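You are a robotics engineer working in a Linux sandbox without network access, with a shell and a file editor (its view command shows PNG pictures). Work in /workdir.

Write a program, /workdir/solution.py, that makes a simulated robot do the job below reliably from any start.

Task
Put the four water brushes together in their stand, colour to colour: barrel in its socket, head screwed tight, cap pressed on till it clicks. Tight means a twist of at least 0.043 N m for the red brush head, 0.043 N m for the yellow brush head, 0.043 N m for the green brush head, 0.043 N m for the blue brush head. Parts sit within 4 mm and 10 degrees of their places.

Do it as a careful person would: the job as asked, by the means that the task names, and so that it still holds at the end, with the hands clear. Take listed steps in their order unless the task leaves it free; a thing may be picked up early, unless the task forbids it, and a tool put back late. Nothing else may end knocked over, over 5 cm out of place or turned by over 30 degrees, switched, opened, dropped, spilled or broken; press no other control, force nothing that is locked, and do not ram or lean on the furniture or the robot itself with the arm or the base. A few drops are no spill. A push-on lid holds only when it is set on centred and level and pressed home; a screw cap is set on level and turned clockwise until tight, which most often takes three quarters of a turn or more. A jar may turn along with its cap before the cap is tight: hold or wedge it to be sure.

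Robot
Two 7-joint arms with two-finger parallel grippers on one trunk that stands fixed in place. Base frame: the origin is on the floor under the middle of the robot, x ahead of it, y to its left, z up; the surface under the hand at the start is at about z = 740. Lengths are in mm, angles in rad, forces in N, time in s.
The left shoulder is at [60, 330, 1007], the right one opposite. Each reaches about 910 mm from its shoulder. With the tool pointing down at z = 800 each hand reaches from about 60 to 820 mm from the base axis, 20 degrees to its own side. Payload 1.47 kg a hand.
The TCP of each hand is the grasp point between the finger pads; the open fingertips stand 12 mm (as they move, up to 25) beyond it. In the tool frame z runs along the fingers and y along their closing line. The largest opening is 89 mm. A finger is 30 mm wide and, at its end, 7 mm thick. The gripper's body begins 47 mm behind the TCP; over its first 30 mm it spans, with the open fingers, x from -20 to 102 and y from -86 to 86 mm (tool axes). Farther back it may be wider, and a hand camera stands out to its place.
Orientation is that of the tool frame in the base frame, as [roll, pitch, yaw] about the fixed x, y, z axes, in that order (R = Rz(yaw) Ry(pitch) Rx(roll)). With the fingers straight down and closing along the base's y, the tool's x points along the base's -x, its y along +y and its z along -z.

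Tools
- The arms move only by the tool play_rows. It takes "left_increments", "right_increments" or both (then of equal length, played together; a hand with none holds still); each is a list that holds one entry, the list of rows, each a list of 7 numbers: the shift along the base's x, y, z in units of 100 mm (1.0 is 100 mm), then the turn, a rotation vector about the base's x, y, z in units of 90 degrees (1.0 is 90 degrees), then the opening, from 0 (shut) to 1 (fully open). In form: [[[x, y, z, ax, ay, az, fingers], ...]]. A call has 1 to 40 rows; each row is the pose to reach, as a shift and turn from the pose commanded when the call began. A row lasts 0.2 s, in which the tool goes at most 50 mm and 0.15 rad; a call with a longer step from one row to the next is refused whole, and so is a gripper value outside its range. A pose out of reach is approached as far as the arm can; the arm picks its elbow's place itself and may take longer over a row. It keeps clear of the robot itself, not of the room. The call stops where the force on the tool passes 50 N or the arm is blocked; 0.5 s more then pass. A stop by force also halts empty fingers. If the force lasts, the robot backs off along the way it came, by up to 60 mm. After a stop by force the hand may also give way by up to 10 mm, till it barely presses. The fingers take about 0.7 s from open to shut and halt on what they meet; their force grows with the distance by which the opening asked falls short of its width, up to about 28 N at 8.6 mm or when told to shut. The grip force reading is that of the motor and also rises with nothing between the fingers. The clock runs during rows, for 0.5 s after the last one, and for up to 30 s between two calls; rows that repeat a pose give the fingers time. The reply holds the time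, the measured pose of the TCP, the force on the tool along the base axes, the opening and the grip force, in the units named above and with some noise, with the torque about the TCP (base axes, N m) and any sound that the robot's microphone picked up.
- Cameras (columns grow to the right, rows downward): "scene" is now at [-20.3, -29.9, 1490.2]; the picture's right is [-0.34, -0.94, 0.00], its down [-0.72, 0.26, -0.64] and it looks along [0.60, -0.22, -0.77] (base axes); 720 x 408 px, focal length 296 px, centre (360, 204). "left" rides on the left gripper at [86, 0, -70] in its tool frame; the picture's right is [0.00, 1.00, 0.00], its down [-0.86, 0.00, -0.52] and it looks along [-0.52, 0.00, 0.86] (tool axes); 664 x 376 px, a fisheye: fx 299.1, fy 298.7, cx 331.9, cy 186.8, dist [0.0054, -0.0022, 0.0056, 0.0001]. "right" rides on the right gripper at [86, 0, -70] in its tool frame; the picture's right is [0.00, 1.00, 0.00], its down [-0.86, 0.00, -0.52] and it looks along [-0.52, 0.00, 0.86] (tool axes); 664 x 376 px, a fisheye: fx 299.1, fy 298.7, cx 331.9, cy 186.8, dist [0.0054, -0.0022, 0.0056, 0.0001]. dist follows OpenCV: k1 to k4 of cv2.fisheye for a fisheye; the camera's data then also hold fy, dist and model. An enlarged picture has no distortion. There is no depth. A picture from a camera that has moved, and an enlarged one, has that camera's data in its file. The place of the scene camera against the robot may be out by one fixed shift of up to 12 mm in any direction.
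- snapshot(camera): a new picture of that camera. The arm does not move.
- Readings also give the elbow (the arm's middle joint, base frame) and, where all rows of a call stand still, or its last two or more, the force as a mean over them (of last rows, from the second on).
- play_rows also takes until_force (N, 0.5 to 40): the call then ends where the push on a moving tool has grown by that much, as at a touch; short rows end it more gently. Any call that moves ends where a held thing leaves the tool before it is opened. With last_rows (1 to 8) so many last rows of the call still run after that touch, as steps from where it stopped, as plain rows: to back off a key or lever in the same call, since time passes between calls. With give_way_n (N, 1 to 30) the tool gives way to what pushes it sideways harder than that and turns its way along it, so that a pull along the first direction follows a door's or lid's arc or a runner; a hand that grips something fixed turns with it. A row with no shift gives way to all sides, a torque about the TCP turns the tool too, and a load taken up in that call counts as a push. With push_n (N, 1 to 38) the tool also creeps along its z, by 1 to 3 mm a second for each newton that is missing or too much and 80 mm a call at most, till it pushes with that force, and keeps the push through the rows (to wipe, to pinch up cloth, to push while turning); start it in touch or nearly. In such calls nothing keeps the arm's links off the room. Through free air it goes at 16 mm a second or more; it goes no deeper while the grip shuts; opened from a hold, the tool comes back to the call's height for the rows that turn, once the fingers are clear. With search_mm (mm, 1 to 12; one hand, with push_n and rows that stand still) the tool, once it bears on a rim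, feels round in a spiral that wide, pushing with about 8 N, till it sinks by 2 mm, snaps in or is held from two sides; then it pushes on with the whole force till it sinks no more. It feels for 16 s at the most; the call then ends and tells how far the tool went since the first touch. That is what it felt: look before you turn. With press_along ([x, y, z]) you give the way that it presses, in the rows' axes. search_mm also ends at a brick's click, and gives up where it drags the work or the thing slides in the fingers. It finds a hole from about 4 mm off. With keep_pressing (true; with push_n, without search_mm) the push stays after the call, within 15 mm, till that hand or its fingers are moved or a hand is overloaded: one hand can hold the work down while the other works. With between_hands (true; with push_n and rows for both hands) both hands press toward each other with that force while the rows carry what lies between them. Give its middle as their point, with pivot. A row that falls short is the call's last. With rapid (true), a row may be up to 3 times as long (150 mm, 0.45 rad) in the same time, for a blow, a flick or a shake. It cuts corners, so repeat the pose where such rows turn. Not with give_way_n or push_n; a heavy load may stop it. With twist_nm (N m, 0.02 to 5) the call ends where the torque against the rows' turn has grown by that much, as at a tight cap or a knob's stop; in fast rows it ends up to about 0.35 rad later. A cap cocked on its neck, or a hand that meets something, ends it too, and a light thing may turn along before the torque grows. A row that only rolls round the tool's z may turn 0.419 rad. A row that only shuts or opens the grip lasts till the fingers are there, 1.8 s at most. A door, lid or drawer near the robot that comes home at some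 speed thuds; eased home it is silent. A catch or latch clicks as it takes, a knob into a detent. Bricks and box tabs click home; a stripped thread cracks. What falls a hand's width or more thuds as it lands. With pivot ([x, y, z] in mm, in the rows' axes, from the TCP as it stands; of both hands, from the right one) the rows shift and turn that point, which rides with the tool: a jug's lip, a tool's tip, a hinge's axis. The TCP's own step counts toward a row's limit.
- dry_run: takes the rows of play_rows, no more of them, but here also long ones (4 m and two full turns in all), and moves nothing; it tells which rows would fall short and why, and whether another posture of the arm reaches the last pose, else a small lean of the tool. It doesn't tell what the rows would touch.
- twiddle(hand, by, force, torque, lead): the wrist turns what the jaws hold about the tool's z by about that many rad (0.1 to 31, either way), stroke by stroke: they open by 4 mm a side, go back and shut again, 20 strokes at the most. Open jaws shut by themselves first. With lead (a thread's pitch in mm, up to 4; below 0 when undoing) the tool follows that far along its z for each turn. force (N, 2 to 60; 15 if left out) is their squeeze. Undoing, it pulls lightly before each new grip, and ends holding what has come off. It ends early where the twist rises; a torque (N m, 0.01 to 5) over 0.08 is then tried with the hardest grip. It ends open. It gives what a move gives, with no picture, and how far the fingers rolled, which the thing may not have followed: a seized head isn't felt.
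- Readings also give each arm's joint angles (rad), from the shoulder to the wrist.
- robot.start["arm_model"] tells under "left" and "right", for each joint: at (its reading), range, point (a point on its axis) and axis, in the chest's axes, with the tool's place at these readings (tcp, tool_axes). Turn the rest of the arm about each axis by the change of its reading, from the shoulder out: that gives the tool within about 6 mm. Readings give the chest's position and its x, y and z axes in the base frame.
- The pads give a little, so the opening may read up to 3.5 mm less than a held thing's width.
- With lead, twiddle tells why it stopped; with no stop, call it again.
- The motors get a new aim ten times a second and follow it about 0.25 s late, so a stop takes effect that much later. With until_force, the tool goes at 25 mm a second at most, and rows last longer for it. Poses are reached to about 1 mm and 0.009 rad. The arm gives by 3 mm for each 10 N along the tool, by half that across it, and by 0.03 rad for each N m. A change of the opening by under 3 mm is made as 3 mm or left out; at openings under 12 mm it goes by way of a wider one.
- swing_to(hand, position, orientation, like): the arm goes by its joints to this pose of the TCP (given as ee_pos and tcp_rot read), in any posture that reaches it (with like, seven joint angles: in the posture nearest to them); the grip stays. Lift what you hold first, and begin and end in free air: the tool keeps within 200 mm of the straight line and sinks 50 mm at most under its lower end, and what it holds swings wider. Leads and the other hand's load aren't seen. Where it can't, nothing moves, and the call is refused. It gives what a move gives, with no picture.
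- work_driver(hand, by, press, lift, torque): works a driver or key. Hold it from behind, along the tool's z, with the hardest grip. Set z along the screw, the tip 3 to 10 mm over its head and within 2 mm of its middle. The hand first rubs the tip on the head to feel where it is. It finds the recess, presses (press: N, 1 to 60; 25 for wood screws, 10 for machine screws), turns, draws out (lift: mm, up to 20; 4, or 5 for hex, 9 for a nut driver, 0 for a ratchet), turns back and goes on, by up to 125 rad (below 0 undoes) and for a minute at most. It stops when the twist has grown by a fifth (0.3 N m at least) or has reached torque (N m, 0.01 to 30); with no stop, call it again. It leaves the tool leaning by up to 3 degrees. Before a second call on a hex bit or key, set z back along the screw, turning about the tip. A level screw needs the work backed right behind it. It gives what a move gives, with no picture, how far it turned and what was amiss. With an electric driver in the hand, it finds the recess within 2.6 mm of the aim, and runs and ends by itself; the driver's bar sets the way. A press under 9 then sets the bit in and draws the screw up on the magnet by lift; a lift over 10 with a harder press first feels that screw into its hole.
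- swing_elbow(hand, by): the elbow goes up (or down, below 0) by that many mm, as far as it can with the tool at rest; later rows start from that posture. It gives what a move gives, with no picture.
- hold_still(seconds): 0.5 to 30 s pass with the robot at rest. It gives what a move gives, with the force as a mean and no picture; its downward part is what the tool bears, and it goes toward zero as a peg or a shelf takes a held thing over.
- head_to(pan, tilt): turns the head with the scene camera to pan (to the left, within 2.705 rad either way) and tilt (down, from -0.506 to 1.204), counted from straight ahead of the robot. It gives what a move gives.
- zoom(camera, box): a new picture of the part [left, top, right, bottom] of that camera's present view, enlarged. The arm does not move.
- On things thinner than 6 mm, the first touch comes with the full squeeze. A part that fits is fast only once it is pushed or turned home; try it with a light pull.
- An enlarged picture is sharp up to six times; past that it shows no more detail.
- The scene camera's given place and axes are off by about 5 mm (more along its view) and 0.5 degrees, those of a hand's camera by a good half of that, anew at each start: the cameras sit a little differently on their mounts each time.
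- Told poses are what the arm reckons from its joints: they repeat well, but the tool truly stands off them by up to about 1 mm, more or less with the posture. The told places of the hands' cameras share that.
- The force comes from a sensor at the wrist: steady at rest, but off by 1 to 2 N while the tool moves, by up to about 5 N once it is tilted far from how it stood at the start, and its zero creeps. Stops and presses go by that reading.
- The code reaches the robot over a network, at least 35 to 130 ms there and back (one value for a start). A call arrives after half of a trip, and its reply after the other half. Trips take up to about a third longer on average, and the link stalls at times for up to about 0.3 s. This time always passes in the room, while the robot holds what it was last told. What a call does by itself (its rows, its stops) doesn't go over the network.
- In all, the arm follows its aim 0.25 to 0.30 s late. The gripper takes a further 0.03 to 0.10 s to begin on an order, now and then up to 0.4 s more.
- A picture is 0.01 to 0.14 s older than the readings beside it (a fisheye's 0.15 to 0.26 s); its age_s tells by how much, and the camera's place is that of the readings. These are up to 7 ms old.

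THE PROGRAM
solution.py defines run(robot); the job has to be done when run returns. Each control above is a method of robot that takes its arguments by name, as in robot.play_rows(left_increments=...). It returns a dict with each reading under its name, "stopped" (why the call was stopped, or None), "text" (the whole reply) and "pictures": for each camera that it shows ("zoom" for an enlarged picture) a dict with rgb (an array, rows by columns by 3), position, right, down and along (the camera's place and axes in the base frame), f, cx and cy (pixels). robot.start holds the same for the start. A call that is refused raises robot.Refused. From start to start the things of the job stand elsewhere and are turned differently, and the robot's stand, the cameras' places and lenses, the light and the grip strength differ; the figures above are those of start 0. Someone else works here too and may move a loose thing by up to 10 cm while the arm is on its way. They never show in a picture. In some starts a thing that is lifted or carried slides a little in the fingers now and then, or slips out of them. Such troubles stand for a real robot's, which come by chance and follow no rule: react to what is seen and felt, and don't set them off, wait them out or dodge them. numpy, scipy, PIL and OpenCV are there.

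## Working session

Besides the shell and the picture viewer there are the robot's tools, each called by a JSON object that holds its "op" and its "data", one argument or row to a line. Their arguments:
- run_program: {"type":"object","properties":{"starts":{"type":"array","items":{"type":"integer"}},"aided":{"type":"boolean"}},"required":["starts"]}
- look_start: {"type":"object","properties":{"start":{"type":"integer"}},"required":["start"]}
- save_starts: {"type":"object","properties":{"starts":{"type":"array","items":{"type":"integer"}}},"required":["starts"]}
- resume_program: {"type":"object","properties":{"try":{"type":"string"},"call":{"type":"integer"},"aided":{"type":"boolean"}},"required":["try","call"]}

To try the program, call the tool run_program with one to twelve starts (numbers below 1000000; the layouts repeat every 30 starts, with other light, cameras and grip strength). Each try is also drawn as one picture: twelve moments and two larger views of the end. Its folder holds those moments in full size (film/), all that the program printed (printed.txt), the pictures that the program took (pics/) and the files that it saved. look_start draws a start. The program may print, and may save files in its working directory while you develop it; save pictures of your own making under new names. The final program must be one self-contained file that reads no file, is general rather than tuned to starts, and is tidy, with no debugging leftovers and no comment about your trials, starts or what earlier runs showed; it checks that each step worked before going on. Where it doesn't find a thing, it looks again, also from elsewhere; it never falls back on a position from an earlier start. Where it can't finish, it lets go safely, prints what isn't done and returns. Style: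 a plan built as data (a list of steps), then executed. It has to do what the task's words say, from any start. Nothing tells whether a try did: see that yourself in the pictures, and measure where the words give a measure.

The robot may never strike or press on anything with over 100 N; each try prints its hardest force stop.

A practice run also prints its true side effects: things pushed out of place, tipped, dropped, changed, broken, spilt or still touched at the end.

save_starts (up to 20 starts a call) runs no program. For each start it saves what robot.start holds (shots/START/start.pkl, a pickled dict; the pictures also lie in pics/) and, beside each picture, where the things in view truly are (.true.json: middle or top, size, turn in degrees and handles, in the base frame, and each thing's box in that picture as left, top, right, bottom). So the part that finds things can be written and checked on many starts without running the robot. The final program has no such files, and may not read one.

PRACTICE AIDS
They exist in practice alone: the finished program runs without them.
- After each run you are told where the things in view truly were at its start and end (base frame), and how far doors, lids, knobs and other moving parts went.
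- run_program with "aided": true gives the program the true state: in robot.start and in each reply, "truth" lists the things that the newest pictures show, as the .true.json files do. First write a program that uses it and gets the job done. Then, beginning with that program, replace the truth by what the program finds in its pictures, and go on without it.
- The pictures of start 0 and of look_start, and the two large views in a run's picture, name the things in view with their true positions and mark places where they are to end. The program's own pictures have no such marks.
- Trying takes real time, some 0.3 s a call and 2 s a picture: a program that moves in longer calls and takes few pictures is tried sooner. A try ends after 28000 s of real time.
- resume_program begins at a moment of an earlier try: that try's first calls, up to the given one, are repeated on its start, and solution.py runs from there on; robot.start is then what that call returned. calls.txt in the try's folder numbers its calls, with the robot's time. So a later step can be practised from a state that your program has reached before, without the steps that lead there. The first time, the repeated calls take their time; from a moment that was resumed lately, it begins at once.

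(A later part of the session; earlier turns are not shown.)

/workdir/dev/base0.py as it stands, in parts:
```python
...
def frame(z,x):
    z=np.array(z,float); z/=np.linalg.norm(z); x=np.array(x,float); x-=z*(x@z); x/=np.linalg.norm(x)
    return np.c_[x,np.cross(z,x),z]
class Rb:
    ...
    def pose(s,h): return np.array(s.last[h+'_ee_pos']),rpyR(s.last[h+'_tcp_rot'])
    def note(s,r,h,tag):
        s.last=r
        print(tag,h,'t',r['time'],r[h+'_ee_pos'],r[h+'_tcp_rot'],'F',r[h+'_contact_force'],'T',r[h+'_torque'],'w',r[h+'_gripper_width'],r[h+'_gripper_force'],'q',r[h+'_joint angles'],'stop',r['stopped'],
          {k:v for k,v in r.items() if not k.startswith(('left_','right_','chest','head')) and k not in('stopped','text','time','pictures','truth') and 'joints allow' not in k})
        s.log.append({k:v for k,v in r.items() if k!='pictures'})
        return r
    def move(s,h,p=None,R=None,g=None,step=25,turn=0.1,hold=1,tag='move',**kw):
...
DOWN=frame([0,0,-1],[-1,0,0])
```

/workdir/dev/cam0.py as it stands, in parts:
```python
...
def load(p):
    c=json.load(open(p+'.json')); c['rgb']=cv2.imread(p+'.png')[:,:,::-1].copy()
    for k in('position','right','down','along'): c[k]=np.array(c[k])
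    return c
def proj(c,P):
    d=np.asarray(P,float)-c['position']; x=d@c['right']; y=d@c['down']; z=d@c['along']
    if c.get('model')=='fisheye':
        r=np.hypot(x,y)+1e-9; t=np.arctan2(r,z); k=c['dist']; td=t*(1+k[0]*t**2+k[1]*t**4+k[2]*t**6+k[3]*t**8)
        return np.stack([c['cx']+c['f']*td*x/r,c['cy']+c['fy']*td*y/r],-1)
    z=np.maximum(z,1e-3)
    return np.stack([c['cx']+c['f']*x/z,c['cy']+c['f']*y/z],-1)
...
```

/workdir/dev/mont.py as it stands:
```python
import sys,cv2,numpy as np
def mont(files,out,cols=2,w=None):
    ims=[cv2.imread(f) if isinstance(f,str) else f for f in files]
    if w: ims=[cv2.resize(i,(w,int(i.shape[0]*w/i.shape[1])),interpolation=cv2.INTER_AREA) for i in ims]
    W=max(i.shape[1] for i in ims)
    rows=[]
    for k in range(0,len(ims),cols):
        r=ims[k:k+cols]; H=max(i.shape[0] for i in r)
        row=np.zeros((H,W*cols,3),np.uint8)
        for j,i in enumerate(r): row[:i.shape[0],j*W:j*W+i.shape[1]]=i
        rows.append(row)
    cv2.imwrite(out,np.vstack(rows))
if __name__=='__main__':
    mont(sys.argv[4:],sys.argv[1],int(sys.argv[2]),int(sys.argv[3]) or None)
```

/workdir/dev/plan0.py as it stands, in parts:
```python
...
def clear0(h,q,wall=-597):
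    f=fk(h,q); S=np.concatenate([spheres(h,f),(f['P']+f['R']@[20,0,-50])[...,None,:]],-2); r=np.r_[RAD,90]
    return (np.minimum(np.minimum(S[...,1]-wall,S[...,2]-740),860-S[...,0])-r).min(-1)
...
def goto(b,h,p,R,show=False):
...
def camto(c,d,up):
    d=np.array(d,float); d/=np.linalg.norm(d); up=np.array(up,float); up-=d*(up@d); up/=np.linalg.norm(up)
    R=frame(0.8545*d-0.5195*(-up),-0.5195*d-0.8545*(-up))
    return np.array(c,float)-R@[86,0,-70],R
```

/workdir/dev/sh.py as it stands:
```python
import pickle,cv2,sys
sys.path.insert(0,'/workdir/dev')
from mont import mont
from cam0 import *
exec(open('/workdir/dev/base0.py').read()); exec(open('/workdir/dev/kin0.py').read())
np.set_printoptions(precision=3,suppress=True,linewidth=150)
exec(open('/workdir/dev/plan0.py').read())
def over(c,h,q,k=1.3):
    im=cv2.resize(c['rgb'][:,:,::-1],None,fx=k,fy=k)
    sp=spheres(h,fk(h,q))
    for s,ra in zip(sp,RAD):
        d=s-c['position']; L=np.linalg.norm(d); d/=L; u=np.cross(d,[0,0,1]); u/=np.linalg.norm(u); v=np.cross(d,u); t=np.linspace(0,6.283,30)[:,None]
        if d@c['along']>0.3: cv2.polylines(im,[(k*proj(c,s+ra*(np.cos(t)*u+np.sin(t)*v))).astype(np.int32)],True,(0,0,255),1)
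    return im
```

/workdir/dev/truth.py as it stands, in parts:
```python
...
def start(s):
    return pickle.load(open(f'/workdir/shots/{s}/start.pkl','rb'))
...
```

View /tmp/m.png

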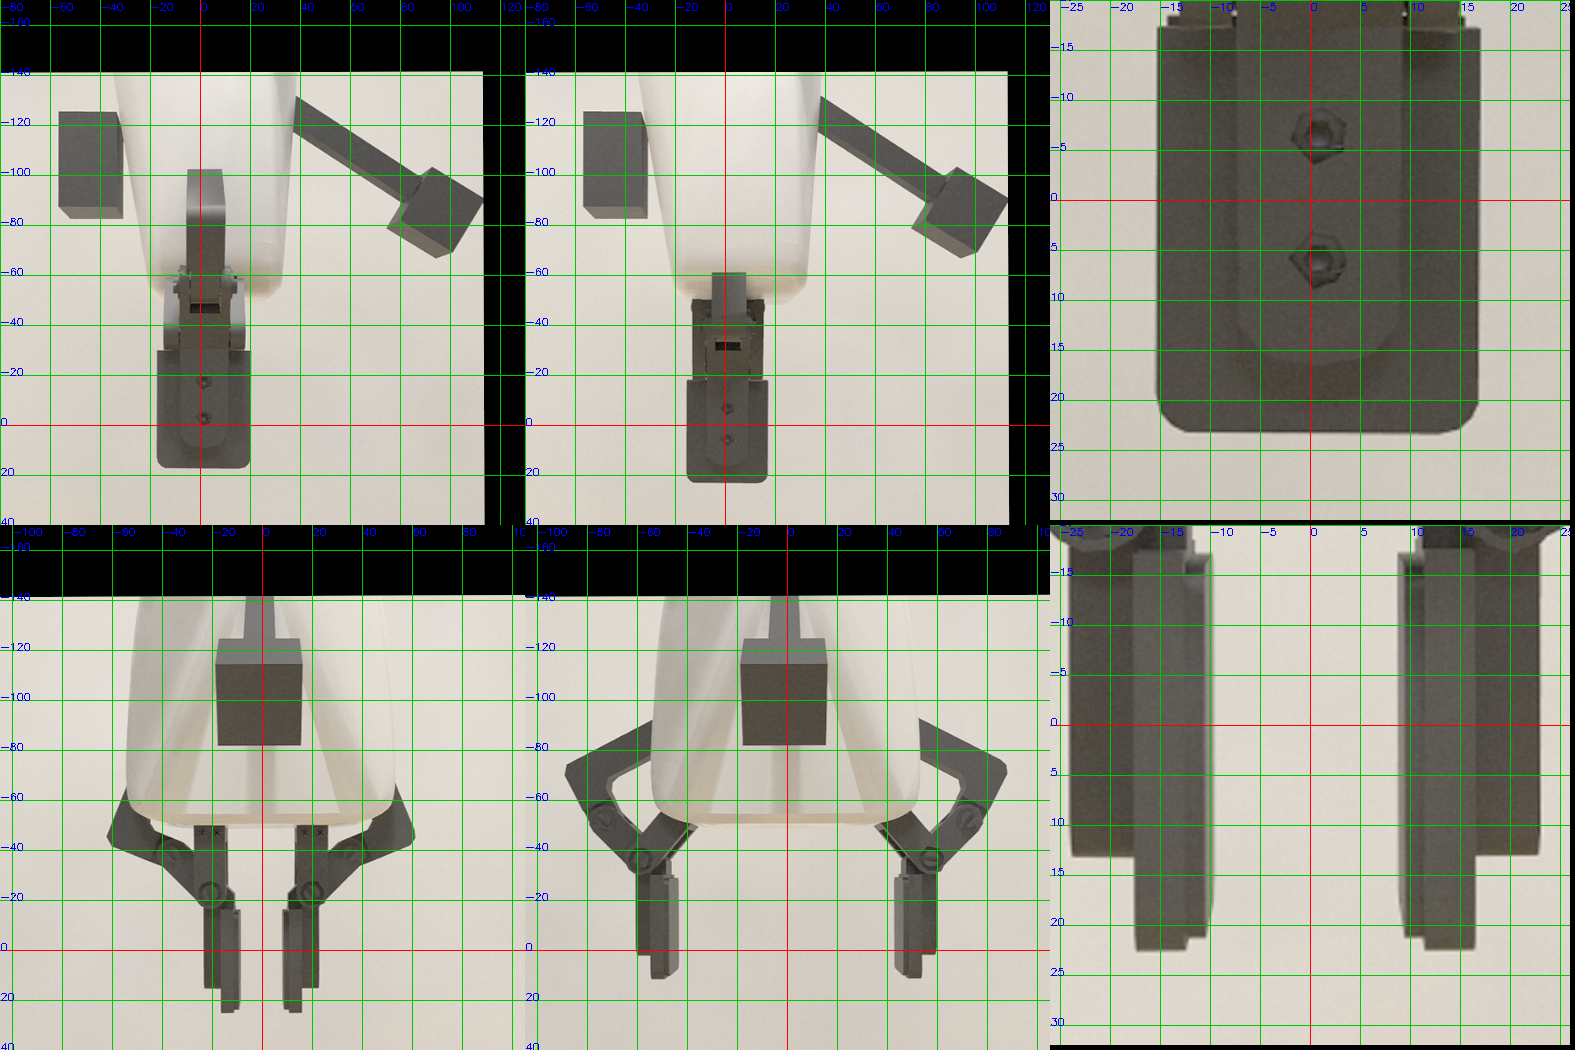

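```bash
cd /workdir; cat dev/base0.py dev/kin0.py dev/plan0.py > solution.py; cat >> solution.py <<'E'
def run(robot):
    b=Rb(robot); shots=[]
    def aim(cam,P,size):
        p,R=b.pose(cam); c=p+R@[86,0,-70]; d=R.T@(np.array(P)-c); z=d@[-.5195,0,.8545]; x=d[1]; y=d@[-.8545,0,-.5195]
        r=np.hypot(x,y); t=np.arctan2(r,z); u=332+299*t*x/r; v=187+299*t*y/r; h=299*size/2/np.linalg.norm(d)
        r=robot.zoom(camera=cam,box=[int(u-h),int(v-h),int(u+h),int(v+h)]); shots.append((r['pictures'],{k:v for k,v in b.last.items() if k!='pictures'}))
    for h,P,sizes in[('left',[492,-121,780],(250,)),('left',[495,-147,780],(60,)),('left',[600,-109,748],(60,)),('right',[547,-310,764],(115,)),('right',[417,-426,748],(60,)),('right',[635,-485,748],(60,))]:
        p,R=camto(np.array(P)+[0,0,300 if sizes[0]>200 else 200],[0,0,-1],[-1,0,0] )
        if h=='right' and P[1]==-310: goto(b,'left',[450,150,1050],DOWN)
        if h=='right': p,R=camto(np.array(P)+[0,0,200],[0,0,-1],[0,1,0] if 0 else [-1,0,0])
        goto(b,h,p,R)
        for s in sizes: aim(h,P,s)
    pickle.dump(shots,open('shots.pkl','wb'))
E
```

```text
(no output)
```

{"op": "run_program", "data": {
  "starts": [0],
  "aided": true
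}}

```text
start 0: the program crashed; ended at 6 s after 9 calls; force stops 0; side effects: none; picture: runs/011_start0/film.png
truly, at the start (base frame, mm): brush stand middle [492.0, -121.0, 760.0], turned -99.0 degrees; red brush barrel middle [547.0, -413.0, 764.0], turned -90.0 degrees; yellow brush barrel middle [547.0, -310.0, 764.0], turned -90.0 degrees; green brush barrel middle [547.0, -465.0, 764.0], turned -90.0 degrees; blue brush barrel middle [547.0, -361.0, 764.0], turned -90.0 degrees; red brush head middle [625.0, -221.0, 748.0], turned -123.0 degrees; red brush cap middle [746.0, -410.0, 747.0], turned -62.0 degrees; yellow brush head middle [600.0, -109.0, 746.0], turned 69.0 degrees; yellow brush cap middle [635.0, -485.0, 748.0], turned -19.0 degrees; green brush head middle [719.0, -94.0, 754.0], turned 15.0 degrees; green brush cap middle [705.0, -178.0, 756.0], turned 131.0 degrees; blue brush head middle [417.0, -426.0, 748.0], turned 97.0 degrees; blue brush cap middle [750.0, -255.0, 748.0], turned -14.0 degrees; barrel board middle [545.0, -387.0, 748.0], turned -90.0 degrees; stamp frame middle [555.0, 223.0, 774.0], turned -90.0 degrees
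truly, at the end (base frame, mm): brush stand middle [492.0, -121.0, 760.0], turned -99.0 degrees; red brush barrel middle [547.0, -413.0, 764.0], turned -90.0 degrees; yellow brush barrel middle [547.0, -310.0, 764.0], turned -90.0 degrees; green brush barrel middle [547.0, -465.0, 764.0], turned -90.0 degrees; blue brush barrel middle [547.0, -361.0, 764.0], turned -90.0 degrees; red brush head middle [625.0, -221.0, 748.0], turned -123.0 degrees; red brush cap middle [746.0, -410.0, 747.0], turned -62.0 degrees; yellow brush head middle [600.0, -109.0, 746.0], turned 69.0 degrees; yellow brush cap middle [635.0, -485.0, 748.0], turned -19.0 degrees; green brush head middle [719.0, -94.0, 754.0], turned 15.0 degrees; green brush cap middle [705.0, -178.0, 756.0], turned 131.0 degrees; blue brush head middle [417.0, -426.0, 748.0], turned 97.0 degrees; blue brush cap middle [750.0, -255.0, 748.0], turned -14.0 degrees; barrel board middle [545.0, -387.0, 748.0], turned -90.0 degrees; peg board middle [685.0, -248.0, 749.0], turned -90.0 degrees; stamp frame middle [555.0, 223.0, 774.0], turned -90.0 degrees
try [ 0.79 -0.18 -0.32  1.98 -0.06  1.33 -2.66] 209.0 209.0 11.0 0.0
swing left t 1.9 [449.8, 150.3, 1050.3] [3.141, -0.002, 3.138] F [-0.2, -0.1, 0.3] T [0.0, -0.04, 0.0] w 88.8 0.1 q [0.812, -0.182, -0.346, 1.983, -0.063, 1.33, -2.66] stop None {}
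try [-2.47 -1.28  1.72  1.13  0.99  2.05  2.64] 83.0 83.0 133.0 0.0
swing right t 4.3 [583.7, -310.4, 858.8] [-3.14, -0.544, 3.14] F [-0.4, -0.1, 0.0] T [-0.02, -0.07, 0.0] w 88.8 0.1 q [-2.466, -1.283, 1.717, 1.14, 0.995, 2.049, 2.639] stop None {}
try [-2.23 -1.28  1.59  1.83  0.86  1.81  2.2 ] 67.0 67.0 12.0 0.0
swing right t 6.0 [453.3, -425.9, 843.2] [-3.14, -0.548, 3.14] F [-0.3, 0.0, -0.2] T [-0.01, -0.02, -0.02] w 88.8 0.1 q [-2.232, -1.272, 1.6, 1.836, 0.853, 1.803, 2.208] stop None {}
Traceback (most recent call last):
  File "solution.py", line 105, in run
    for s in sizes: aim(h,P,s)
                    ~~~^^^^^^^
  File "solution.py", line 99, in aim
    r=robot.zoom(camera=cam,box=[int(u-h),int(v-h),int(u+h),int(v+h)]); shots.append((r['pictures'],{k:v for k,v in b.last.items() if k!='pictures'}))
Refused: 402 is not a number from 0 to 376
```

```bash
cd /workdir/runs/011_start0; cut -c1-120 printed.txt | head -8; ls pics/*zoom.png; python3 /workdir/dev/mont.py /tmp/m.png 3 560 pics/*zoom.png
```

```text
try [ 0.79 -0.18 -0.32  1.98 -0.06  1.33 -2.66] 209.0 209.0 11.0 0.0
swing left t 1.9 [449.8, 150.3, 1050.3] [3.141, -0.002, 3.138] F [-0.2, -0.1, 0.3] T [0.0, -0.04, 0.0] w 88.8 0.1 q [0.8
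try [-2.47 -1.28  1.72  1.13  0.99  2.05  2.64] 83.0 83.0 133.0 0.0
swing right t 4.3 [583.7, -310.4, 858.8] [-3.14, -0.544, 3.14] F [-0.4, -0.1, 0.0] T [-0.02, -0.07, 0.0] w 88.8 0.1 q [-
try [-2.23 -1.28  1.59  1.83  0.86  1.81  2.2 ] 67.0 67.0 12.0 0.0
swing right t 6.0 [453.3, -425.9, 843.2] [-3.14, -0.548, 3.14] F [-0.3, 0.0, -0.2] T [-0.01, -0.02, -0.02] w 88.8 0.1 q 
Traceback (most recent call last):
pics/001_zoom.png
pics/002_zoom.png
pics/003_zoom.png
pics/006_zoom.png
pics/009_zoom.png
```

View /tmp/m.png

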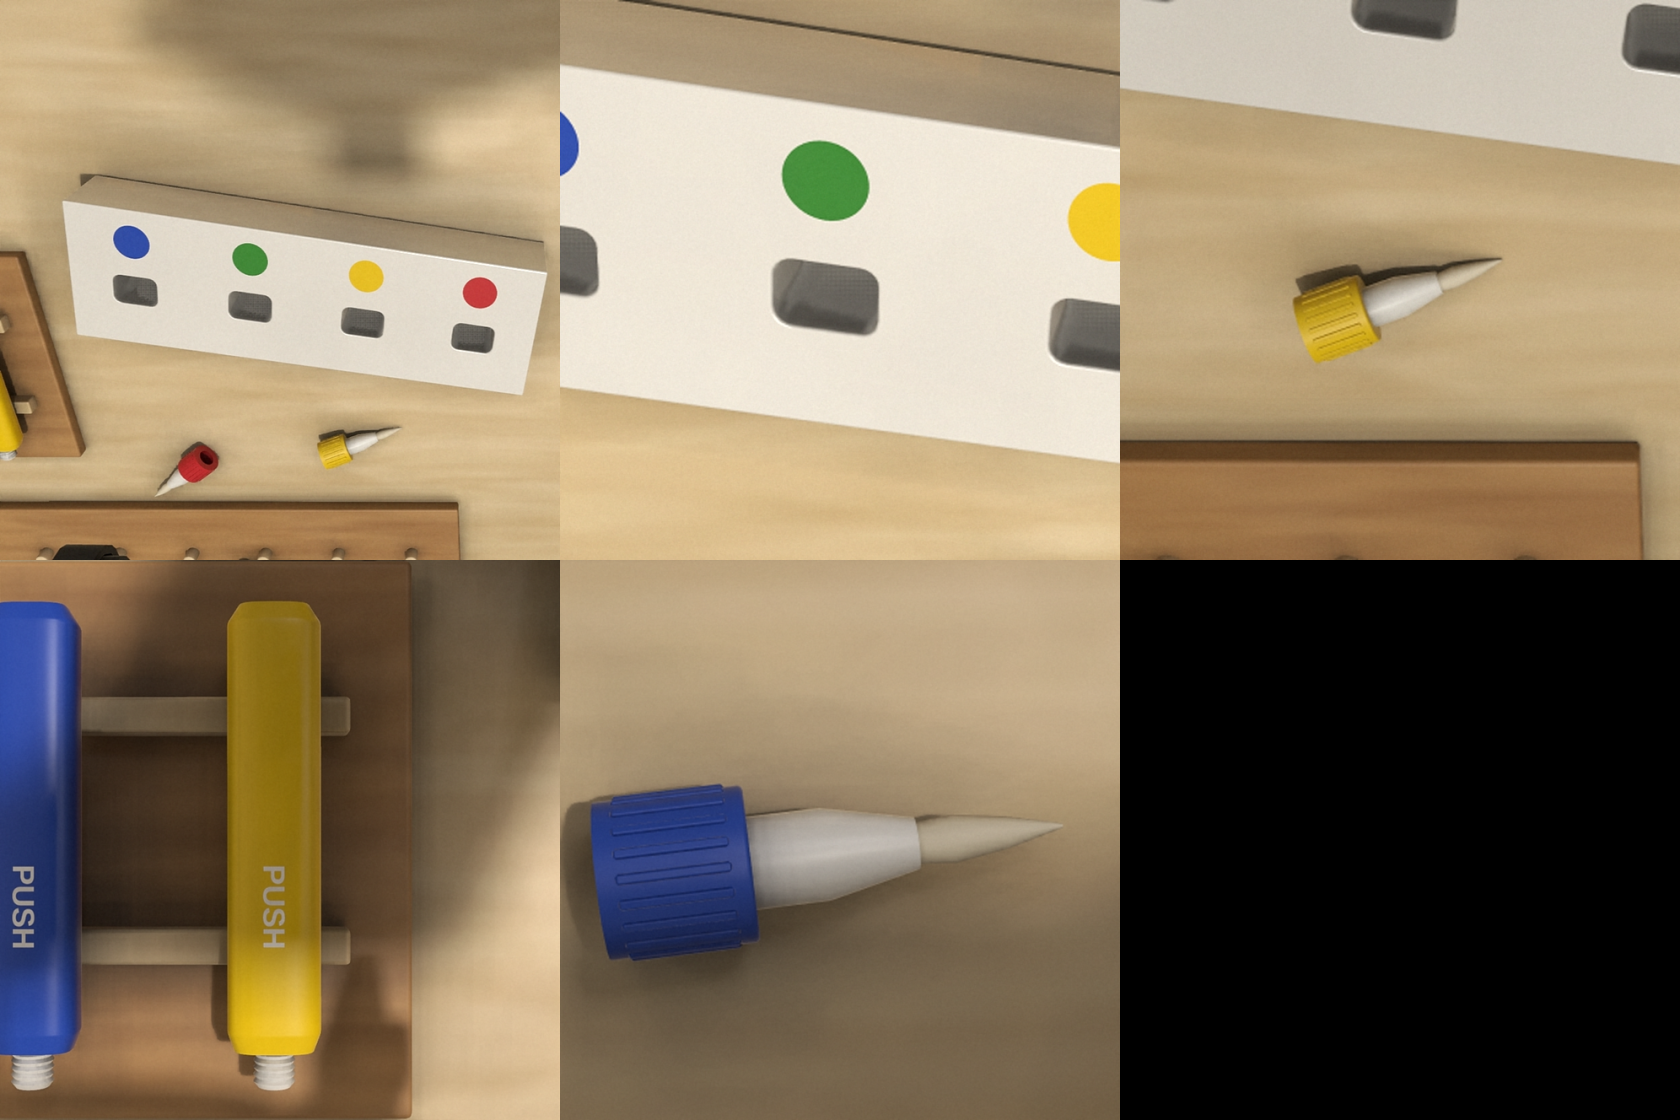

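```bash
cd /workdir/runs/011_start0; cat >> /workdir/dev/sh.py <<'E'
def rect(c,o,ex,ey,ext,s,st,gam=1):
    U,V=np.meshgrid(np.arange(ext[0],ext[1],s),np.arange(ext[2],ext[3],s))
    uv=proj(c,np.array(o)+U[...,None]*np.array(ex)+V[...,None]*np.array(ey)).astype(np.float32)
    im=cv2.remap(np.ascontiguousarray(c['rgb'][:,:,::-1]),uv[...,0]-.5,uv[...,1]-.5,cv2.INTER_LINEAR); im=(255*(im/255.)**gam).astype(np.uint8)
    for u in range(-400,400,st):
        x=int(round((u-ext[0])/s)); cv2.line(im,(x,0),(x,3000),(0,0,255) if u==0 else (0,200,0),1); cv2.putText(im,str(u),(x,10),0,0.35,(255,0,0))
        y=int(round((u-ext[2])/s)); cv2.line(im,(0,y),(3000,y),(0,0,255) if u==0 else (0,200,0),1); cv2.putText(im,str(u),(0,y),0,0.35,(255,0,0))
    return im
def dirv(a): return np.array([np.cos(np.radians(a)),np.sin(np.radians(a)),0])
E
python3 - <<'E'
exec(open('/workdir/dev/sh.py').read())
a=rect(load('pics/001_zoom'),[492,-121,780],dirv(-99),dirv(-189),(-125,125,-45,45),0.17,10)
b=rect(load('pics/006_zoom'),[547,-310,764],dirv(0),dirv(-90),(-60,65,-15,15),0.085,5)
c=rect(load('pics/009_zoom'),[417,-426,748],dirv(97),dirv(7),(-30,32,-12,12),0.05,2)
mont([a,b,c],'/tmp/m.png',1)
E
```

```text
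(no output)
```

View /tmp/m.png

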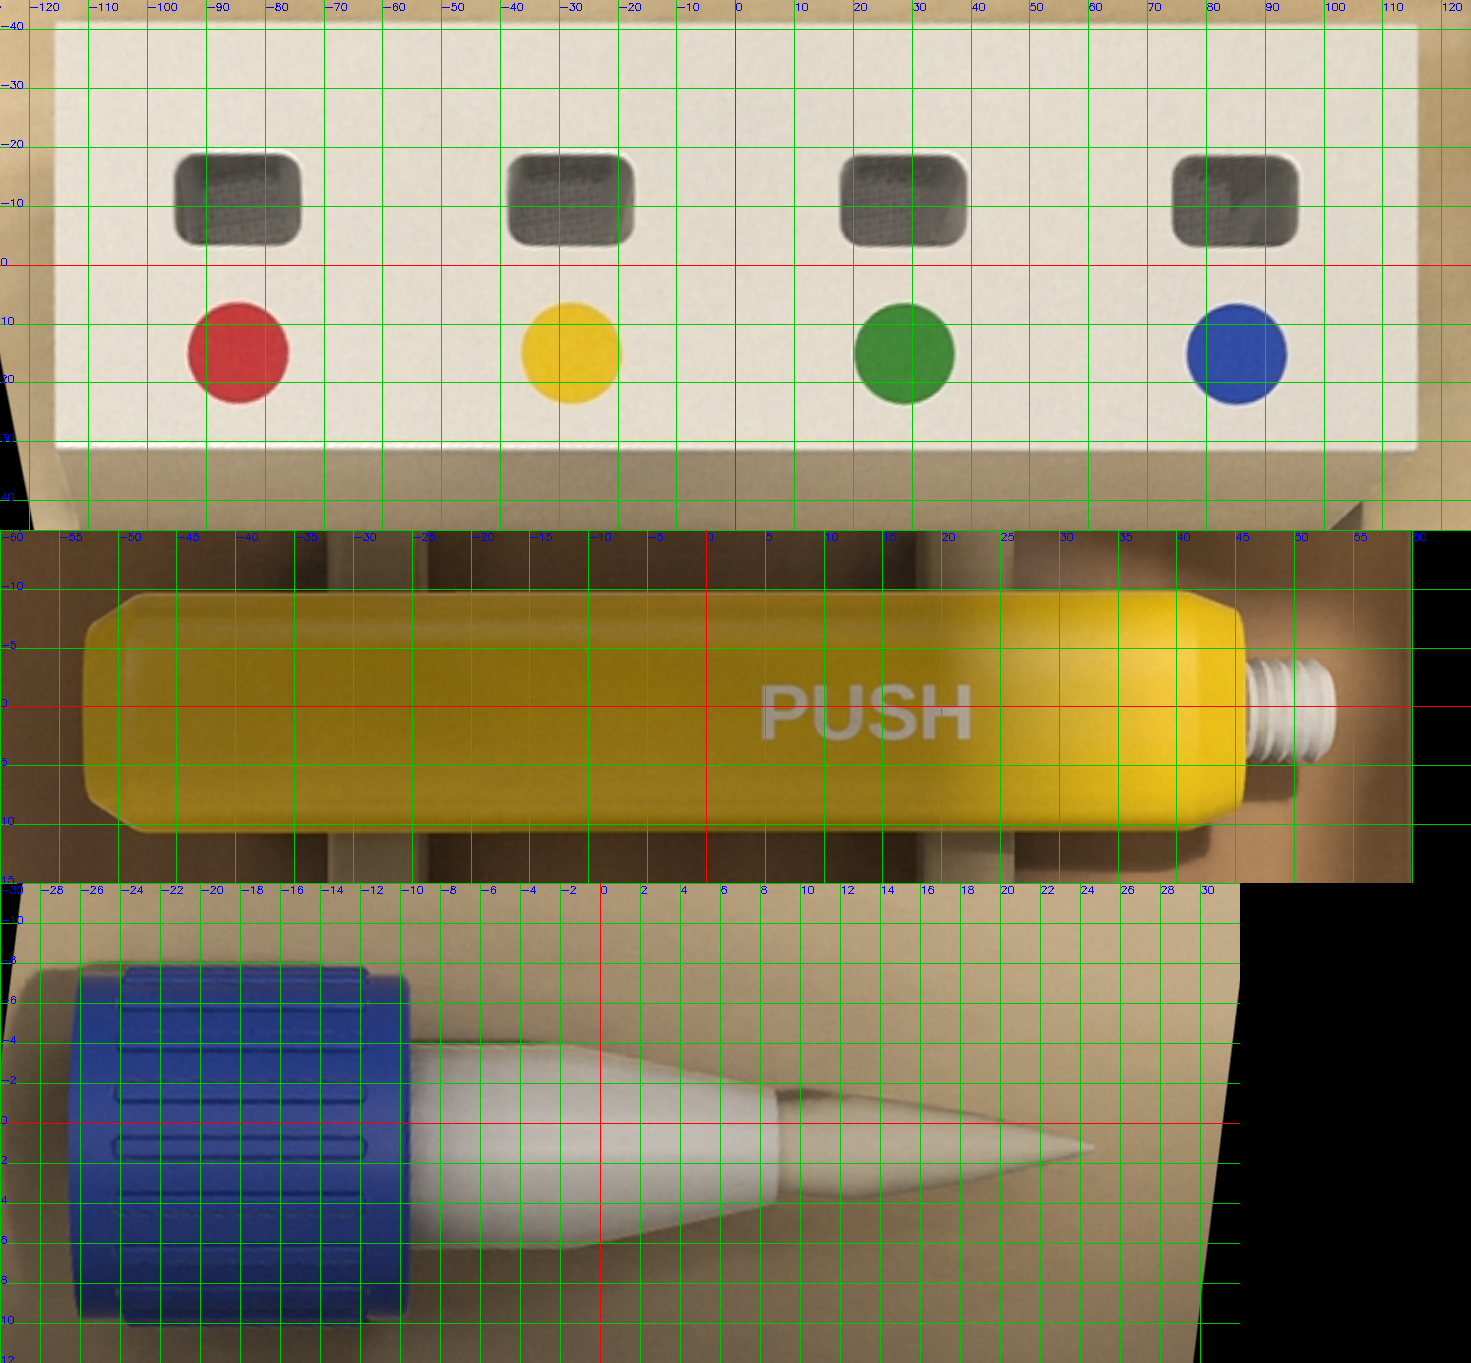

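```bash
cd /workdir; cat >> dev/plan0.py <<'E'
def dirv(a): return np.array([np.cos(np.radians(a)),np.sin(np.radians(a)),0])
UP=np.array([0,0,1.])
def aim(b,cam,P,size):
    p,R=b.pose(cam); c=p+R@[86,0,-70]; d=R.T@(np.array(P)-c); z=d@[-.5195,0,.8545]; x=d[1]; y=d@[-.8545,0,-.5195]
    r=np.hypot(x,y); t=np.arctan2(r,z); u=332+299*t*x/r; v=187+299*t*y/r; h=299*size/2/np.linalg.norm(d)
    return b.r.zoom(camera=cam,box=[int(max(0,u-h)),int(max(0,v-h)),int(min(664,u+h)),int(min(376,v+h))])
def aims(b,P,size):
    c=b.r.start['pictures']['scene'] if 'scene' in b.r.start.get('pictures',{}) else b.r.snapshot(camera='scene')['pictures']['scene']
    d=np.array(P)-c['position']; z=d@c['along']; u=c['cx']+c['f']*(d@c['right'])/z; v=c['cy']+c['f']*(d@c['down'])/z; h=c['f']*size/2/z
    return b.r.zoom(camera='scene',box=[int(u-h),int(v-h),int(u+h),int(v+h)])
def tru(b,name):
    for r in (b.r.snapshot(camera='scene'),b.r.snapshot(camera='left'),b.r.snapshot(camera='right')):
        for t in r['truth']:
            if t['name']==name: return t
def lean(a,th):
    a=np.array(a,float); u=UP-a*a[2]; u/=np.linalg.norm(u); th=np.radians(th)
    return frame(-a*np.sin(th)-u*np.cos(th),-a*np.cos(th)+u*np.sin(th))
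E
sed -i 's/(f\[.P.\]+f\[.R.\]@\[20,0,-50\])/(f["P"]+f["R"]@[0,0,-50])/; s/r=np.r_\[RAD,90\]/r=np.r_[RAD,50]/' dev/plan0.py
cat dev/base0.py dev/kin0.py dev/plan0.py > solution.py; cat >> solution.py <<'E'
def run(robot):
    b=Rb(robot); h='right'
    goto(b,'left',[380,150,1000],frame([0.3,-0.6,-1],[-1,1,0]))
    a=dirv(0); base=np.array([547-51.5,-310,764]); R=lean(a,30)
    p=base+a*84-UP*6.5-R@[-15,0,24]
    b.move(h,g=34); goto(b,h,p+UP*50,R); b.move(h,p+UP*8,R); b.move(h,p,R,step=4,until_force=4); b.move(h,g=0,hold=5)
    p,R=b.pose(h); loc=R.T@(base-p); la=R.T@a
    aim(b,h,p+R@[0,0,15],120)
    b.move(h,p+UP*80); aim(b,h,p+UP*80+R@[0,0,15],120)
    S=np.array([492,-121,780])+dirv(-99)*-28+dirv(-189)*-6.2
    R2=frame(UP,dirv(-9))@frame(a,-UP).T@R
    print('socket',S,R2,R2@la)
    p2=S-R2@loc
    goto(b,h,p2+UP*60,R2); b.move(h,p2+UP*5,R2)
    robot.snapshot(camera=h); aim(b,h,S,70); aim(b,'left',S+UP*50,140)
    for i in range(3):
        b.move(h,p2+UP*(-5-i*15),R2,step=3,until_force=5)
        aim(b,h,S,70)
    b.note(robot.hold_still(seconds=.5),h,'hold')
    print(tru(b,'yellow brush barrel'))
    b.move(h,g=34,hold=4); p,R=b.pose(h); b.move(h,p-R[:,2]*50)
    print(tru(b,'yellow brush barrel')); aim(b,'left',S+UP*50,140)
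E
```

```text
(no output)
```

{"op": "run_program", "data": {
  "starts": [0],
  "aided": true
}}

```text
start 0: the program ran to its end; ended at 32 s after 31 calls; force stops 0; side effects: none; picture: runs/012_start0/film.png
truly, at the start (base frame, mm): brush stand middle [492.0, -121.0, 760.0], turned -99.0 degrees; red brush barrel middle [547.0, -413.0, 764.0], turned -90.0 degrees; yellow brush barrel middle [547.0, -310.0, 764.0], turned -90.0 degrees; green brush barrel middle [547.0, -465.0, 764.0], turned -90.0 degrees; blue brush barrel middle [547.0, -361.0, 764.0], turned -90.0 degrees; red brush head middle [625.0, -221.0, 748.0], turned -123.0 degrees; red brush cap middle [746.0, -410.0, 747.0], turned -62.0 degrees; yellow brush head middle [600.0, -109.0, 746.0], turned 69.0 degrees; yellow brush cap middle [635.0, -485.0, 748.0], turned -19.0 degrees; green brush head middle [719.0, -94.0, 754.0], turned 15.0 degrees; green brush cap middle [705.0, -178.0, 756.0], turned 131.0 degrees; blue brush head middle [417.0, -426.0, 748.0], turned 97.0 degrees; blue brush cap middle [750.0, -255.0, 748.0], turned -14.0 degrees; barrel board middle [545.0, -387.0, 748.0], turned -90.0 degrees; stamp frame middle [555.0, 223.0, 774.0], turned -90.0 degrees
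truly, at the end (base frame, mm): brush stand middle [492.0, -121.0, 760.0], turned -99.0 degrees; red brush barrel middle [547.0, -413.0, 764.0], turned -90.0 degrees; yellow brush barrel middle [503.0, -95.0, 799.0], turned -99.0 degrees; green brush barrel middle [547.0, -465.0, 764.0], turned -90.0 degrees; blue brush barrel middle [547.0, -361.0, 764.0], turned -90.0 degrees; red brush head middle [625.0, -221.0, 748.0], turned -123.0 degrees; red brush cap middle [746.0, -410.0, 747.0], turned -62.0 degrees; yellow brush head middle [600.0, -109.0, 746.0], turned 69.0 degrees; yellow brush cap middle [635.0, -485.0, 748.0], turned -19.0 degrees; green brush head middle [719.0, -94.0, 754.0], turned 15.0 degrees; green brush cap middle [705.0, -178.0, 756.0], turned 131.0 degrees; blue brush head middle [417.0, -426.0, 748.0], turned 97.0 degrees; blue brush cap middle [750.0, -255.0, 748.0], turned -14.0 degrees; stamp frame middle [555.0, 223.0, 774.0], turned -90.0 degrees; peg board middle [685.0, -248.0, 749.0], turned -90.0 degrees; barrel board middle [545.0, -387.0, 748.0], turned -90.0 degrees
1.99, 2.635] stop None {}
socket [502.50383273 -94.31462015 780.        ] [[-0.49408984  0.15250265  0.85593117]
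 [ 0.07335072  0.98829756 -0.13374457]
 [-0.86631109 -0.00329866 -0.49949396]] [ 5.88829166e-17 -1.35413058e-17  1.00000000e+00]
try [-0.81 -1.01  1.73  2.61  0.87 -0.04 -2.64] 100.0 158.0 82.0 24.0
refused it found no way there; nothing moved
try [-0.8  -0.99  1.71  2.62  0.77 -0.05 -2.56] 104.0 158.0 73.0 19.0
swing right t 19.8 [480.2, -90.9, 922.6] [-3.14, 1.046, 2.991] F [0.4, -0.1, 0.2] T [0.04, 0.12, 0.01] w 20.0 28.2 q [-0.801, -0.969, 1.686, 2.644, 0.613, -0.065, -2.435] stop None {}
move right t 21.2 [480.5, -91.1, 868.1] [-3.14, 1.046, 2.991] F [0.2, -0.5, 0.3] T [0.07, 0.11, 0.07] w 20.0 27.9 q [-0.944, -0.995, 1.897, 2.635, 0.614, -0.194, -2.321] stop None {}
move right t 23.2 [480.6, -90.9, 857.8] [-3.14, 1.046, 2.993] F [0.4, 0.1, 0.1] T [0.02, 0.1, -0.01] w 20.0 28.3 q [-0.972, -1.007, 1.934, 2.63, 0.614, -0.215, -2.3] stop None {}
move right t 25.1 [480.6, -91.3, 843.0] [-3.14, 1.046, 2.991] F [0.0, 0.4, 0.2] T [0.0, 0.08, -0.04] w 20.0 27.9 q [-1.009, -1.025, 1.984, 2.623, 0.613, -0.244, -2.267] stop None {}
move right t 27.1 [480.6, -90.9, 834.5] [-3.137, 1.054, 2.987] F [0.4, 0.1, 0.9] T [0.03, 0.11, -0.01] w 20.0 27.8 q [-1.018, -1.061, 2.011, 2.611, 0.621, -0.243, -2.236] stop stopped in row 6 (right hand): the force on the tool changed by as much as was asked; the commanded pose now lies on the row's line, as far along as the tool got {'stopped in row 6 (right hand)': "the force on the tool changed by as much as was asked; the commanded pose now lies on the row's line, as far along as the tool got"}
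hold right t 28.3 [480.5, -90.8, 834.6] [-3.119, 1.053, 3.002] F [0.4, 0.3, 0.5] T [0.01, 0.09, -0.04] w 20.0 27.9 q [-1.012, -1.066, 2.007, 2.609, 0.62, -0.234, -2.239] stop None {}
{'name': 'yellow brush barrel', 'centre': [503.0, -95.0, 800.0], 'size': [20.0, 14.0, 103.0], 'yaw': -99.0, 'tilt': 0, 'foot_top_z': [748.0, 851.0]}
move right t 30.4 [480.6, -90.8, 834.6] [-3.121, 1.052, 3.0] F [0.4, 0.3, 0.2] T [0.0, 0.09, -0.04] w 33.9 0.1 q [-1.012, -1.066, 2.007, 2.609, 0.62, -0.234, -2.239] stop None {}
move right t 31.9 [438.1, -84.0, 859.6] [-3.124, 1.051, 2.998] F [0.5, 0.0, 0.3] T [0.03, 0.11, -0.01] w 33.9 0.2 q [-0.742, -1.086, 1.878, 2.7, 0.651, -0.08, -2.22] stop None {}
{'name': 'yellow brush barrel', 'centre': [503.0, -95.0, 799.0], 'size': [20.0, 14.0, 103.0], 'yaw': -99.0, 'tilt': 0, 'foot_top_z': [748.0, 851.0]}
```

```bash
cd /workdir/runs/012_start0; head -12 printed.txt | cut -c1-200;  ls pics/*zoom.png; python3 /workdir/dev/mont.py /tmp/m.png 4 380 pics/*zoom.png
```

```text
try [ 1.61 -1.48 -0.99  2.65 -1.07  1.16 -2.66] 196.0 196.0 168.0 0.0
swing left t 2.5 [379.6, 149.1, 999.6] [-2.899, 0.543, 2.48] F [-0.2, -0.3, 0.3] T [0.05, -0.01, 0.03] w 88.8 0.1 q [1.587, -1.431, -0.993, 2.655, -1.037, 1.112, -2.683] stop None {}
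move right t 3.9 [398.2, -420.3, 1077.4] [-3.14, 0.0, 3.142] F [0.1, 0.1, -0.1] T [-0.01, 0.02, 0.0] w 33.6 0.0 q [-1.066, -0.559, 0.599, 2.133, 0.304, 1.489, 2.574] stop None {}
try [-2.42 -1.24  1.8   1.25  0.94  1.93  2.64] 89.0 89.0 122.0 0.0
swing right t 6.3 [578.4, -309.7, 835.6] [-3.138, -0.529, -3.14] F [0.1, -0.2, 0.0] T [0.0, -0.02, -0.03] w 33.6 0.1 q [-2.421, -1.253, 1.796, 1.239, 0.946, 1.941, 2.639] stop None {}
move right t 7.5 [578.5, -310.0, 793.8] [-3.136, -0.527, -3.14] F [0.1, -0.3, -0.2] T [0.02, 0.01, -0.04] w 33.6 0.0 q [-2.416, -1.309, 1.827, 1.271, 0.988, 1.876, 2.635] stop None {}
move right t 8.8 [578.5, -310.1, 786.0] [-3.136, -0.527, -3.14] F [0.2, 0.0, 0.1] T [-0.02, 0.0, -0.01] w 33.6 0.0 q [-2.416, -1.319, 1.834, 1.274, 0.997, 1.864, 2.635] stop None {}
move right t 10.8 [578.5, -310.2, 786.1] [3.137, -0.523, -3.136] F [0.3, -0.1, 0.2] T [-0.02, 0.01, -0.01] w 20.0 27.4 q [-2.416, -1.316, 1.836, 1.279, 1.0, 1.862, 2.63] stop None {}
move right t 12.6 [578.3, -310.2, 866.2] [3.137, -0.523, -3.136] F [-0.1, 0.2, -0.9] T [-0.05, 0.02, 0.01] w 20.0 27.8 q [-2.428, -1.215, 1.766, 1.215, 0.929, 1.99, 2.635] stop None {}
socket [502.50383273 -94.31462015 780.        ] [[-0.49408984  0.15250265  0.85593117]
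 [ 0.07335072  0.98829756 -0.13374457]
 [-0.86631109 -0.00329866 -0.49949396]] [ 5.88829166e-17 -1.35413058e-17  1.00000000e+00]
pics/008_zoom.png
pics/011_zoom.png
pics/017_zoom.png
pics/018_zoom.png
pics/020_zoom.png
pics/023_zoom.png
pics/025_zoom.png
pics/035_zoom.png
```

View /tmp/m.png

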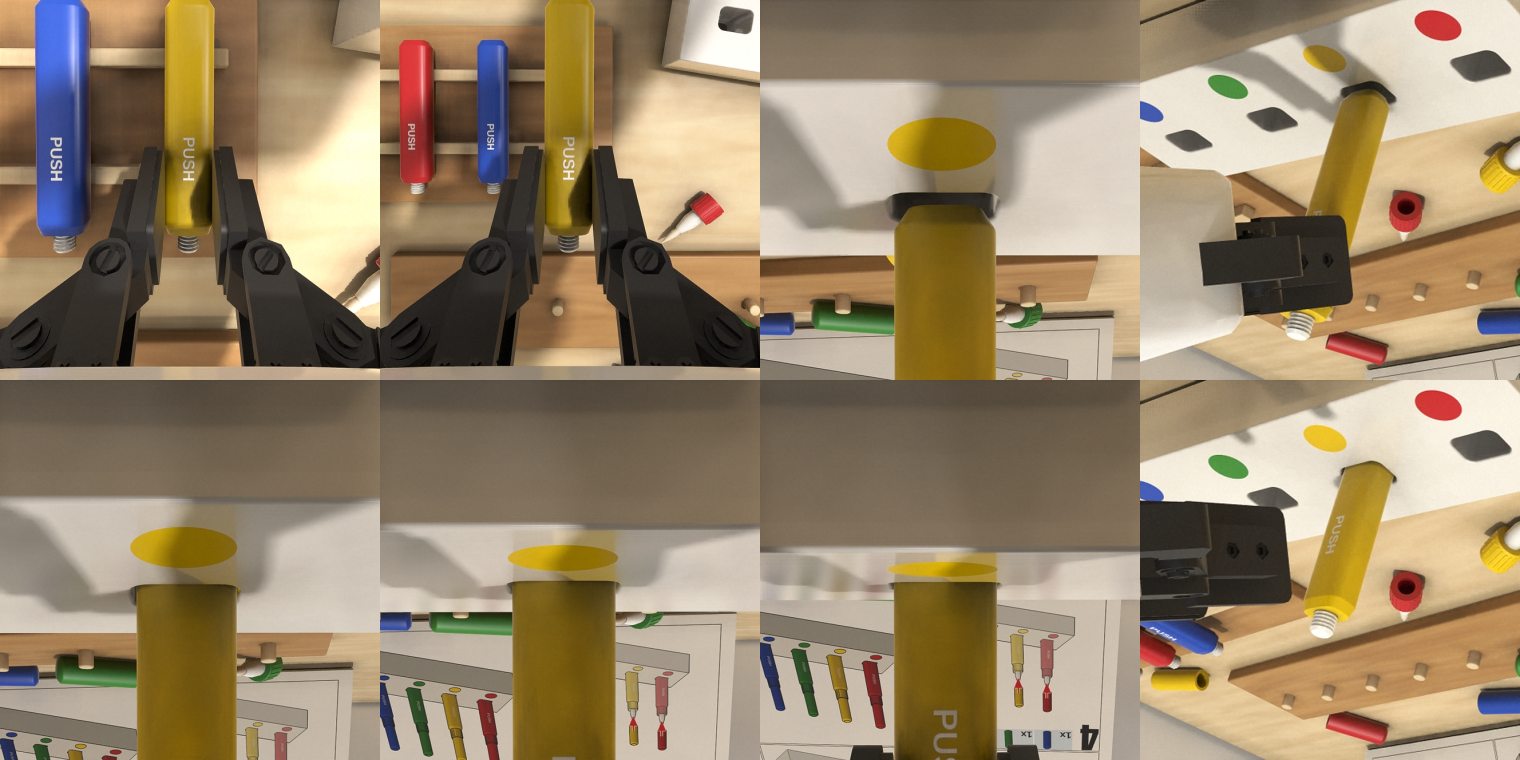

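```bash
cd /workdir; cat dev/base0.py dev/kin0.py dev/plan0.py > solution.py; cat >> solution.py <<'E'
def run(robot):
    b=Rb(robot); h='right'
    p,R=b.pose(h); b.move(h,p+UP*60,g=89)
    S=np.array([503,-94.6,851.])
    p,R=camto([503,-300,880],[0,1,-0.1],[0,0,-1]); goto(b,h,p,R)
    h='left'
    a=dirv(69)*np.sin(np.radians(103))+UP*np.cos(np.radians(103)); base=np.array([600,-109,746.3])-24.5*a; R=lean(dirv(69),35)
    p=base+a*19; p[2]=741; p=p-R@[-15,0,24]
    b.move(h,g=34); goto(b,h,p+UP*130,R); b.move(h,p+UP*8,R); b.move(h,p,R,step=4,until_force=4); aim(b,h,base,70); b.move(h,g=0,hold=5)
    p,R=b.pose(h); loc=R.T@(base-p); la=R.T@a
    aim(b,h,p+R@[0,0,15],70)
    b.move(h,p+UP*130); aim(b,h,p+UP*130+R@[0,0,15],70)
    R2=frame(UP,dirv(-9))@frame(a,-UP).T@R
    p2=S-R2@loc
    goto(b,h,p2+UP*40,R2); b.move(h,p2+UP*4,R2)
    aim(b,h,S,60); aim(b,'right',S,70)
    b.move(h,p2+UP*-9,R2,step=1,until_force=3)
    aim(b,h,S,60); aim(b,'right',S,70)
    b.note(robot.hold_still(seconds=.5),h,'hold'); print(b.pose(h)[0]-p2)
    print(tru(b,'yellow brush head'))
E
```

```text
(no output)
```

{"op": "resume_program", "data": {
  "try": "runs/012_start0",
  "call": 31,
  "aided": true
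}}

```text
refused: call: 1 to 30 in that try
```

{"op": "resume_program", "data": {
  "try": "runs/012_start0",
  "call": 30,
  "aided": true
}}

```text
start 0: the program ran to its end; ended at 60 s after 22 calls; force stops 0; side effects: yellow barrel is still touched; yellow head is still touched; picture: runs/013_start0/film.png
truly, at the start (base frame, mm): brush stand middle [492.0, -121.0, 760.0], turned -99.0 degrees; red brush barrel middle [547.0, -413.0, 764.0], turned -90.0 degrees; yellow brush barrel middle [547.0, -310.0, 764.0], turned -90.0 degrees; green brush barrel middle [547.0, -465.0, 764.0], turned -90.0 degrees; blue brush barrel middle [547.0, -361.0, 764.0], turned -90.0 degrees; red brush head middle [625.0, -221.0, 748.0], turned -123.0 degrees; red brush cap middle [746.0, -410.0, 747.0], turned -62.0 degrees; yellow brush head middle [600.0, -109.0, 746.0], turned 69.0 degrees; yellow brush cap middle [635.0, -485.0, 748.0], turned -19.0 degrees; green brush head middle [719.0, -94.0, 754.0], turned 15.0 degrees; green brush cap middle [705.0, -178.0, 756.0], turned 131.0 degrees; blue brush head middle [417.0, -426.0, 748.0], turned 97.0 degrees; blue brush cap middle [750.0, -255.0, 748.0], turned -14.0 degrees; barrel board middle [545.0, -387.0, 748.0], turned -90.0 degrees; stamp frame middle [555.0, 223.0, 774.0], turned -90.0 degrees
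truly, at the end (base frame, mm): brush stand middle [492.0, -121.0, 760.0], turned -99.0 degrees; red brush barrel middle [547.0, -413.0, 764.0], turned -90.0 degrees; yellow brush barrel middle [503.0, -95.0, 800.0], turned -99.0 degrees; green brush barrel middle [547.0, -465.0, 764.0], turned -90.0 degrees; blue brush barrel middle [547.0, -361.0, 764.0], turned -90.0 degrees; red brush head middle [625.0, -221.0, 748.0], turned -123.0 degrees; red brush cap middle [746.0, -410.0, 747.0], turned -62.0 degrees; yellow brush head middle [501.0, -95.0, 882.0], turned -171.0 degrees; yellow brush cap middle [635.0, -485.0, 748.0], turned -19.0 degrees; green brush head middle [719.0, -94.0, 754.0], turned 15.0 degrees; green brush cap middle [705.0, -178.0, 756.0], turned 131.0 degrees; blue brush head middle [417.0, -426.0, 748.0], turned 97.0 degrees; blue brush cap middle [750.0, -255.0, 748.0], turned -14.0 degrees; peg board middle [685.0, -248.0, 749.0], turned -90.0 degrees; barrel board middle [545.0, -387.0, 748.0], turned -90.0 degrees; stamp frame middle [555.0, 223.0, 774.0], turned -90.0 degrees
 2.25, 0.902, 1.028, 0.937] stop None {}
move left t 39.5 [380.0, 149.8, 1000.0] [-2.899, 0.543, 2.482] F [0.0, -0.1, 0.3] T [0.02, 0.01, 0.0] w 33.6 0.0 q [1.585, -1.429, -0.993, 2.653, -1.035, 1.112, -2.683] stop None {}
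try [ 0.92  0.94 -0.77  1.13  1.23  1.43 -1.86] 150.0 150.0 144.0 0.0
swing left t 42.9 [598.6, -112.7, 899.2] [-3.14, -0.613, -1.941] F [0.1, 0.0, 0.1] T [0.0, 0.0, 0.01] w 33.6 0.1 q [0.887, 0.916, -0.688, 1.136, 1.175, 1.395, -1.852] stop None {}
move left t 44.8 [598.4, -112.2, 776.9] [-3.14, -0.611, -1.941] F [-0.1, 0.3, 0.1] T [-0.03, -0.03, 0.03] w 33.6 0.1 q [0.873, 1.08, -0.614, 1.178, 1.264, 1.243, -1.993] stop None {}
move left t 46.0 [598.6, -112.6, 769.0] [-3.138, -0.611, -1.941] F [0.0, 0.4, 0.1] T [-0.05, -0.01, 0.02] w 33.6 0.1 q [0.867, 1.093, -0.607, 1.173, 1.267, 1.234, -1.998] stop None {}
move left t 48.1 [598.5, -112.5, 769.0] [-3.138, -0.611, -1.941] F [-0.1, 0.4, 0.3] T [-0.04, 0.01, 0.01] w 16.8 26.9 q [0.867, 1.093, -0.607, 1.173, 1.267, 1.234, -1.998] stop None {}
move left t 50.3 [598.8, -112.0, 899.0] [-3.138, -0.611, -1.941] F [0.1, 0.1, -0.1] T [-0.03, 0.01, 0.0] w 16.8 27.6 q [0.88, 0.909, -0.668, 1.141, 1.159, 1.384, -1.852] stop None {}
try [ 1.77  0.43 -0.86  2.15 -1.83  0.55 -0.59] 120.0 135.0 146.0 39.0
swing left t 54.8 [481.6, -91.4, 906.3] [3.126, 1.185, 2.97] F [0.1, 0.0, 0.3] T [0.0, 0.06, -0.01] w 16.8 27.6 q [1.758, 0.428, -0.848, 2.15, -1.817, 0.562, -0.599] stop None {}
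move left t 56.0 [482.1, -91.2, 870.3] [3.126, 1.185, 2.97] F [-0.2, 0.1, 0.6] T [0.01, 0.07, 0.0] w 16.8 28.5 q [1.716, 0.525, -0.799, 2.131, -1.864, 0.557, -0.476] stop None {}
move left t 58.6 [482.1, -91.5, 865.8] [3.133, 1.188, 2.978] F [-0.1, 0.0, 0.4] T [0.0, 0.05, -0.01] w 16.8 27.8 q [1.73, 0.55, -0.817, 2.126, -1.869, 0.546, -0.449] stop stopped in row 9 (left hand): the force on the tool changed by as much as was asked; the commanded pose now lies on the row's line, as far along as the tool got {'stopped in row 9 (left hand)': "the force on the tool changed by as much as was asked; the commanded pose now lies on the row's line, as far along as the tool got"}
hold left t 59.9 [482.1, -91.5, 865.7] [3.133, 1.188, 2.978] F [-0.2, 0.1, 0.4] T [0.0, 0.05, -0.01] w 16.8 28.0 q [1.73, 0.55, -0.817, 2.126, -1.869, 0.546, -0.449] stop None {}
[ 0.07761706 -0.37043189 -0.98605169]
{'name': 'yellow brush head', 'centre': [501.0, -95.0, 882.0], 'size': [17.0, 17.0, 49.0], 'yaw': -171.0, 'tilt': 7, 'foot_top_z': [856.0, 907.0]}
```

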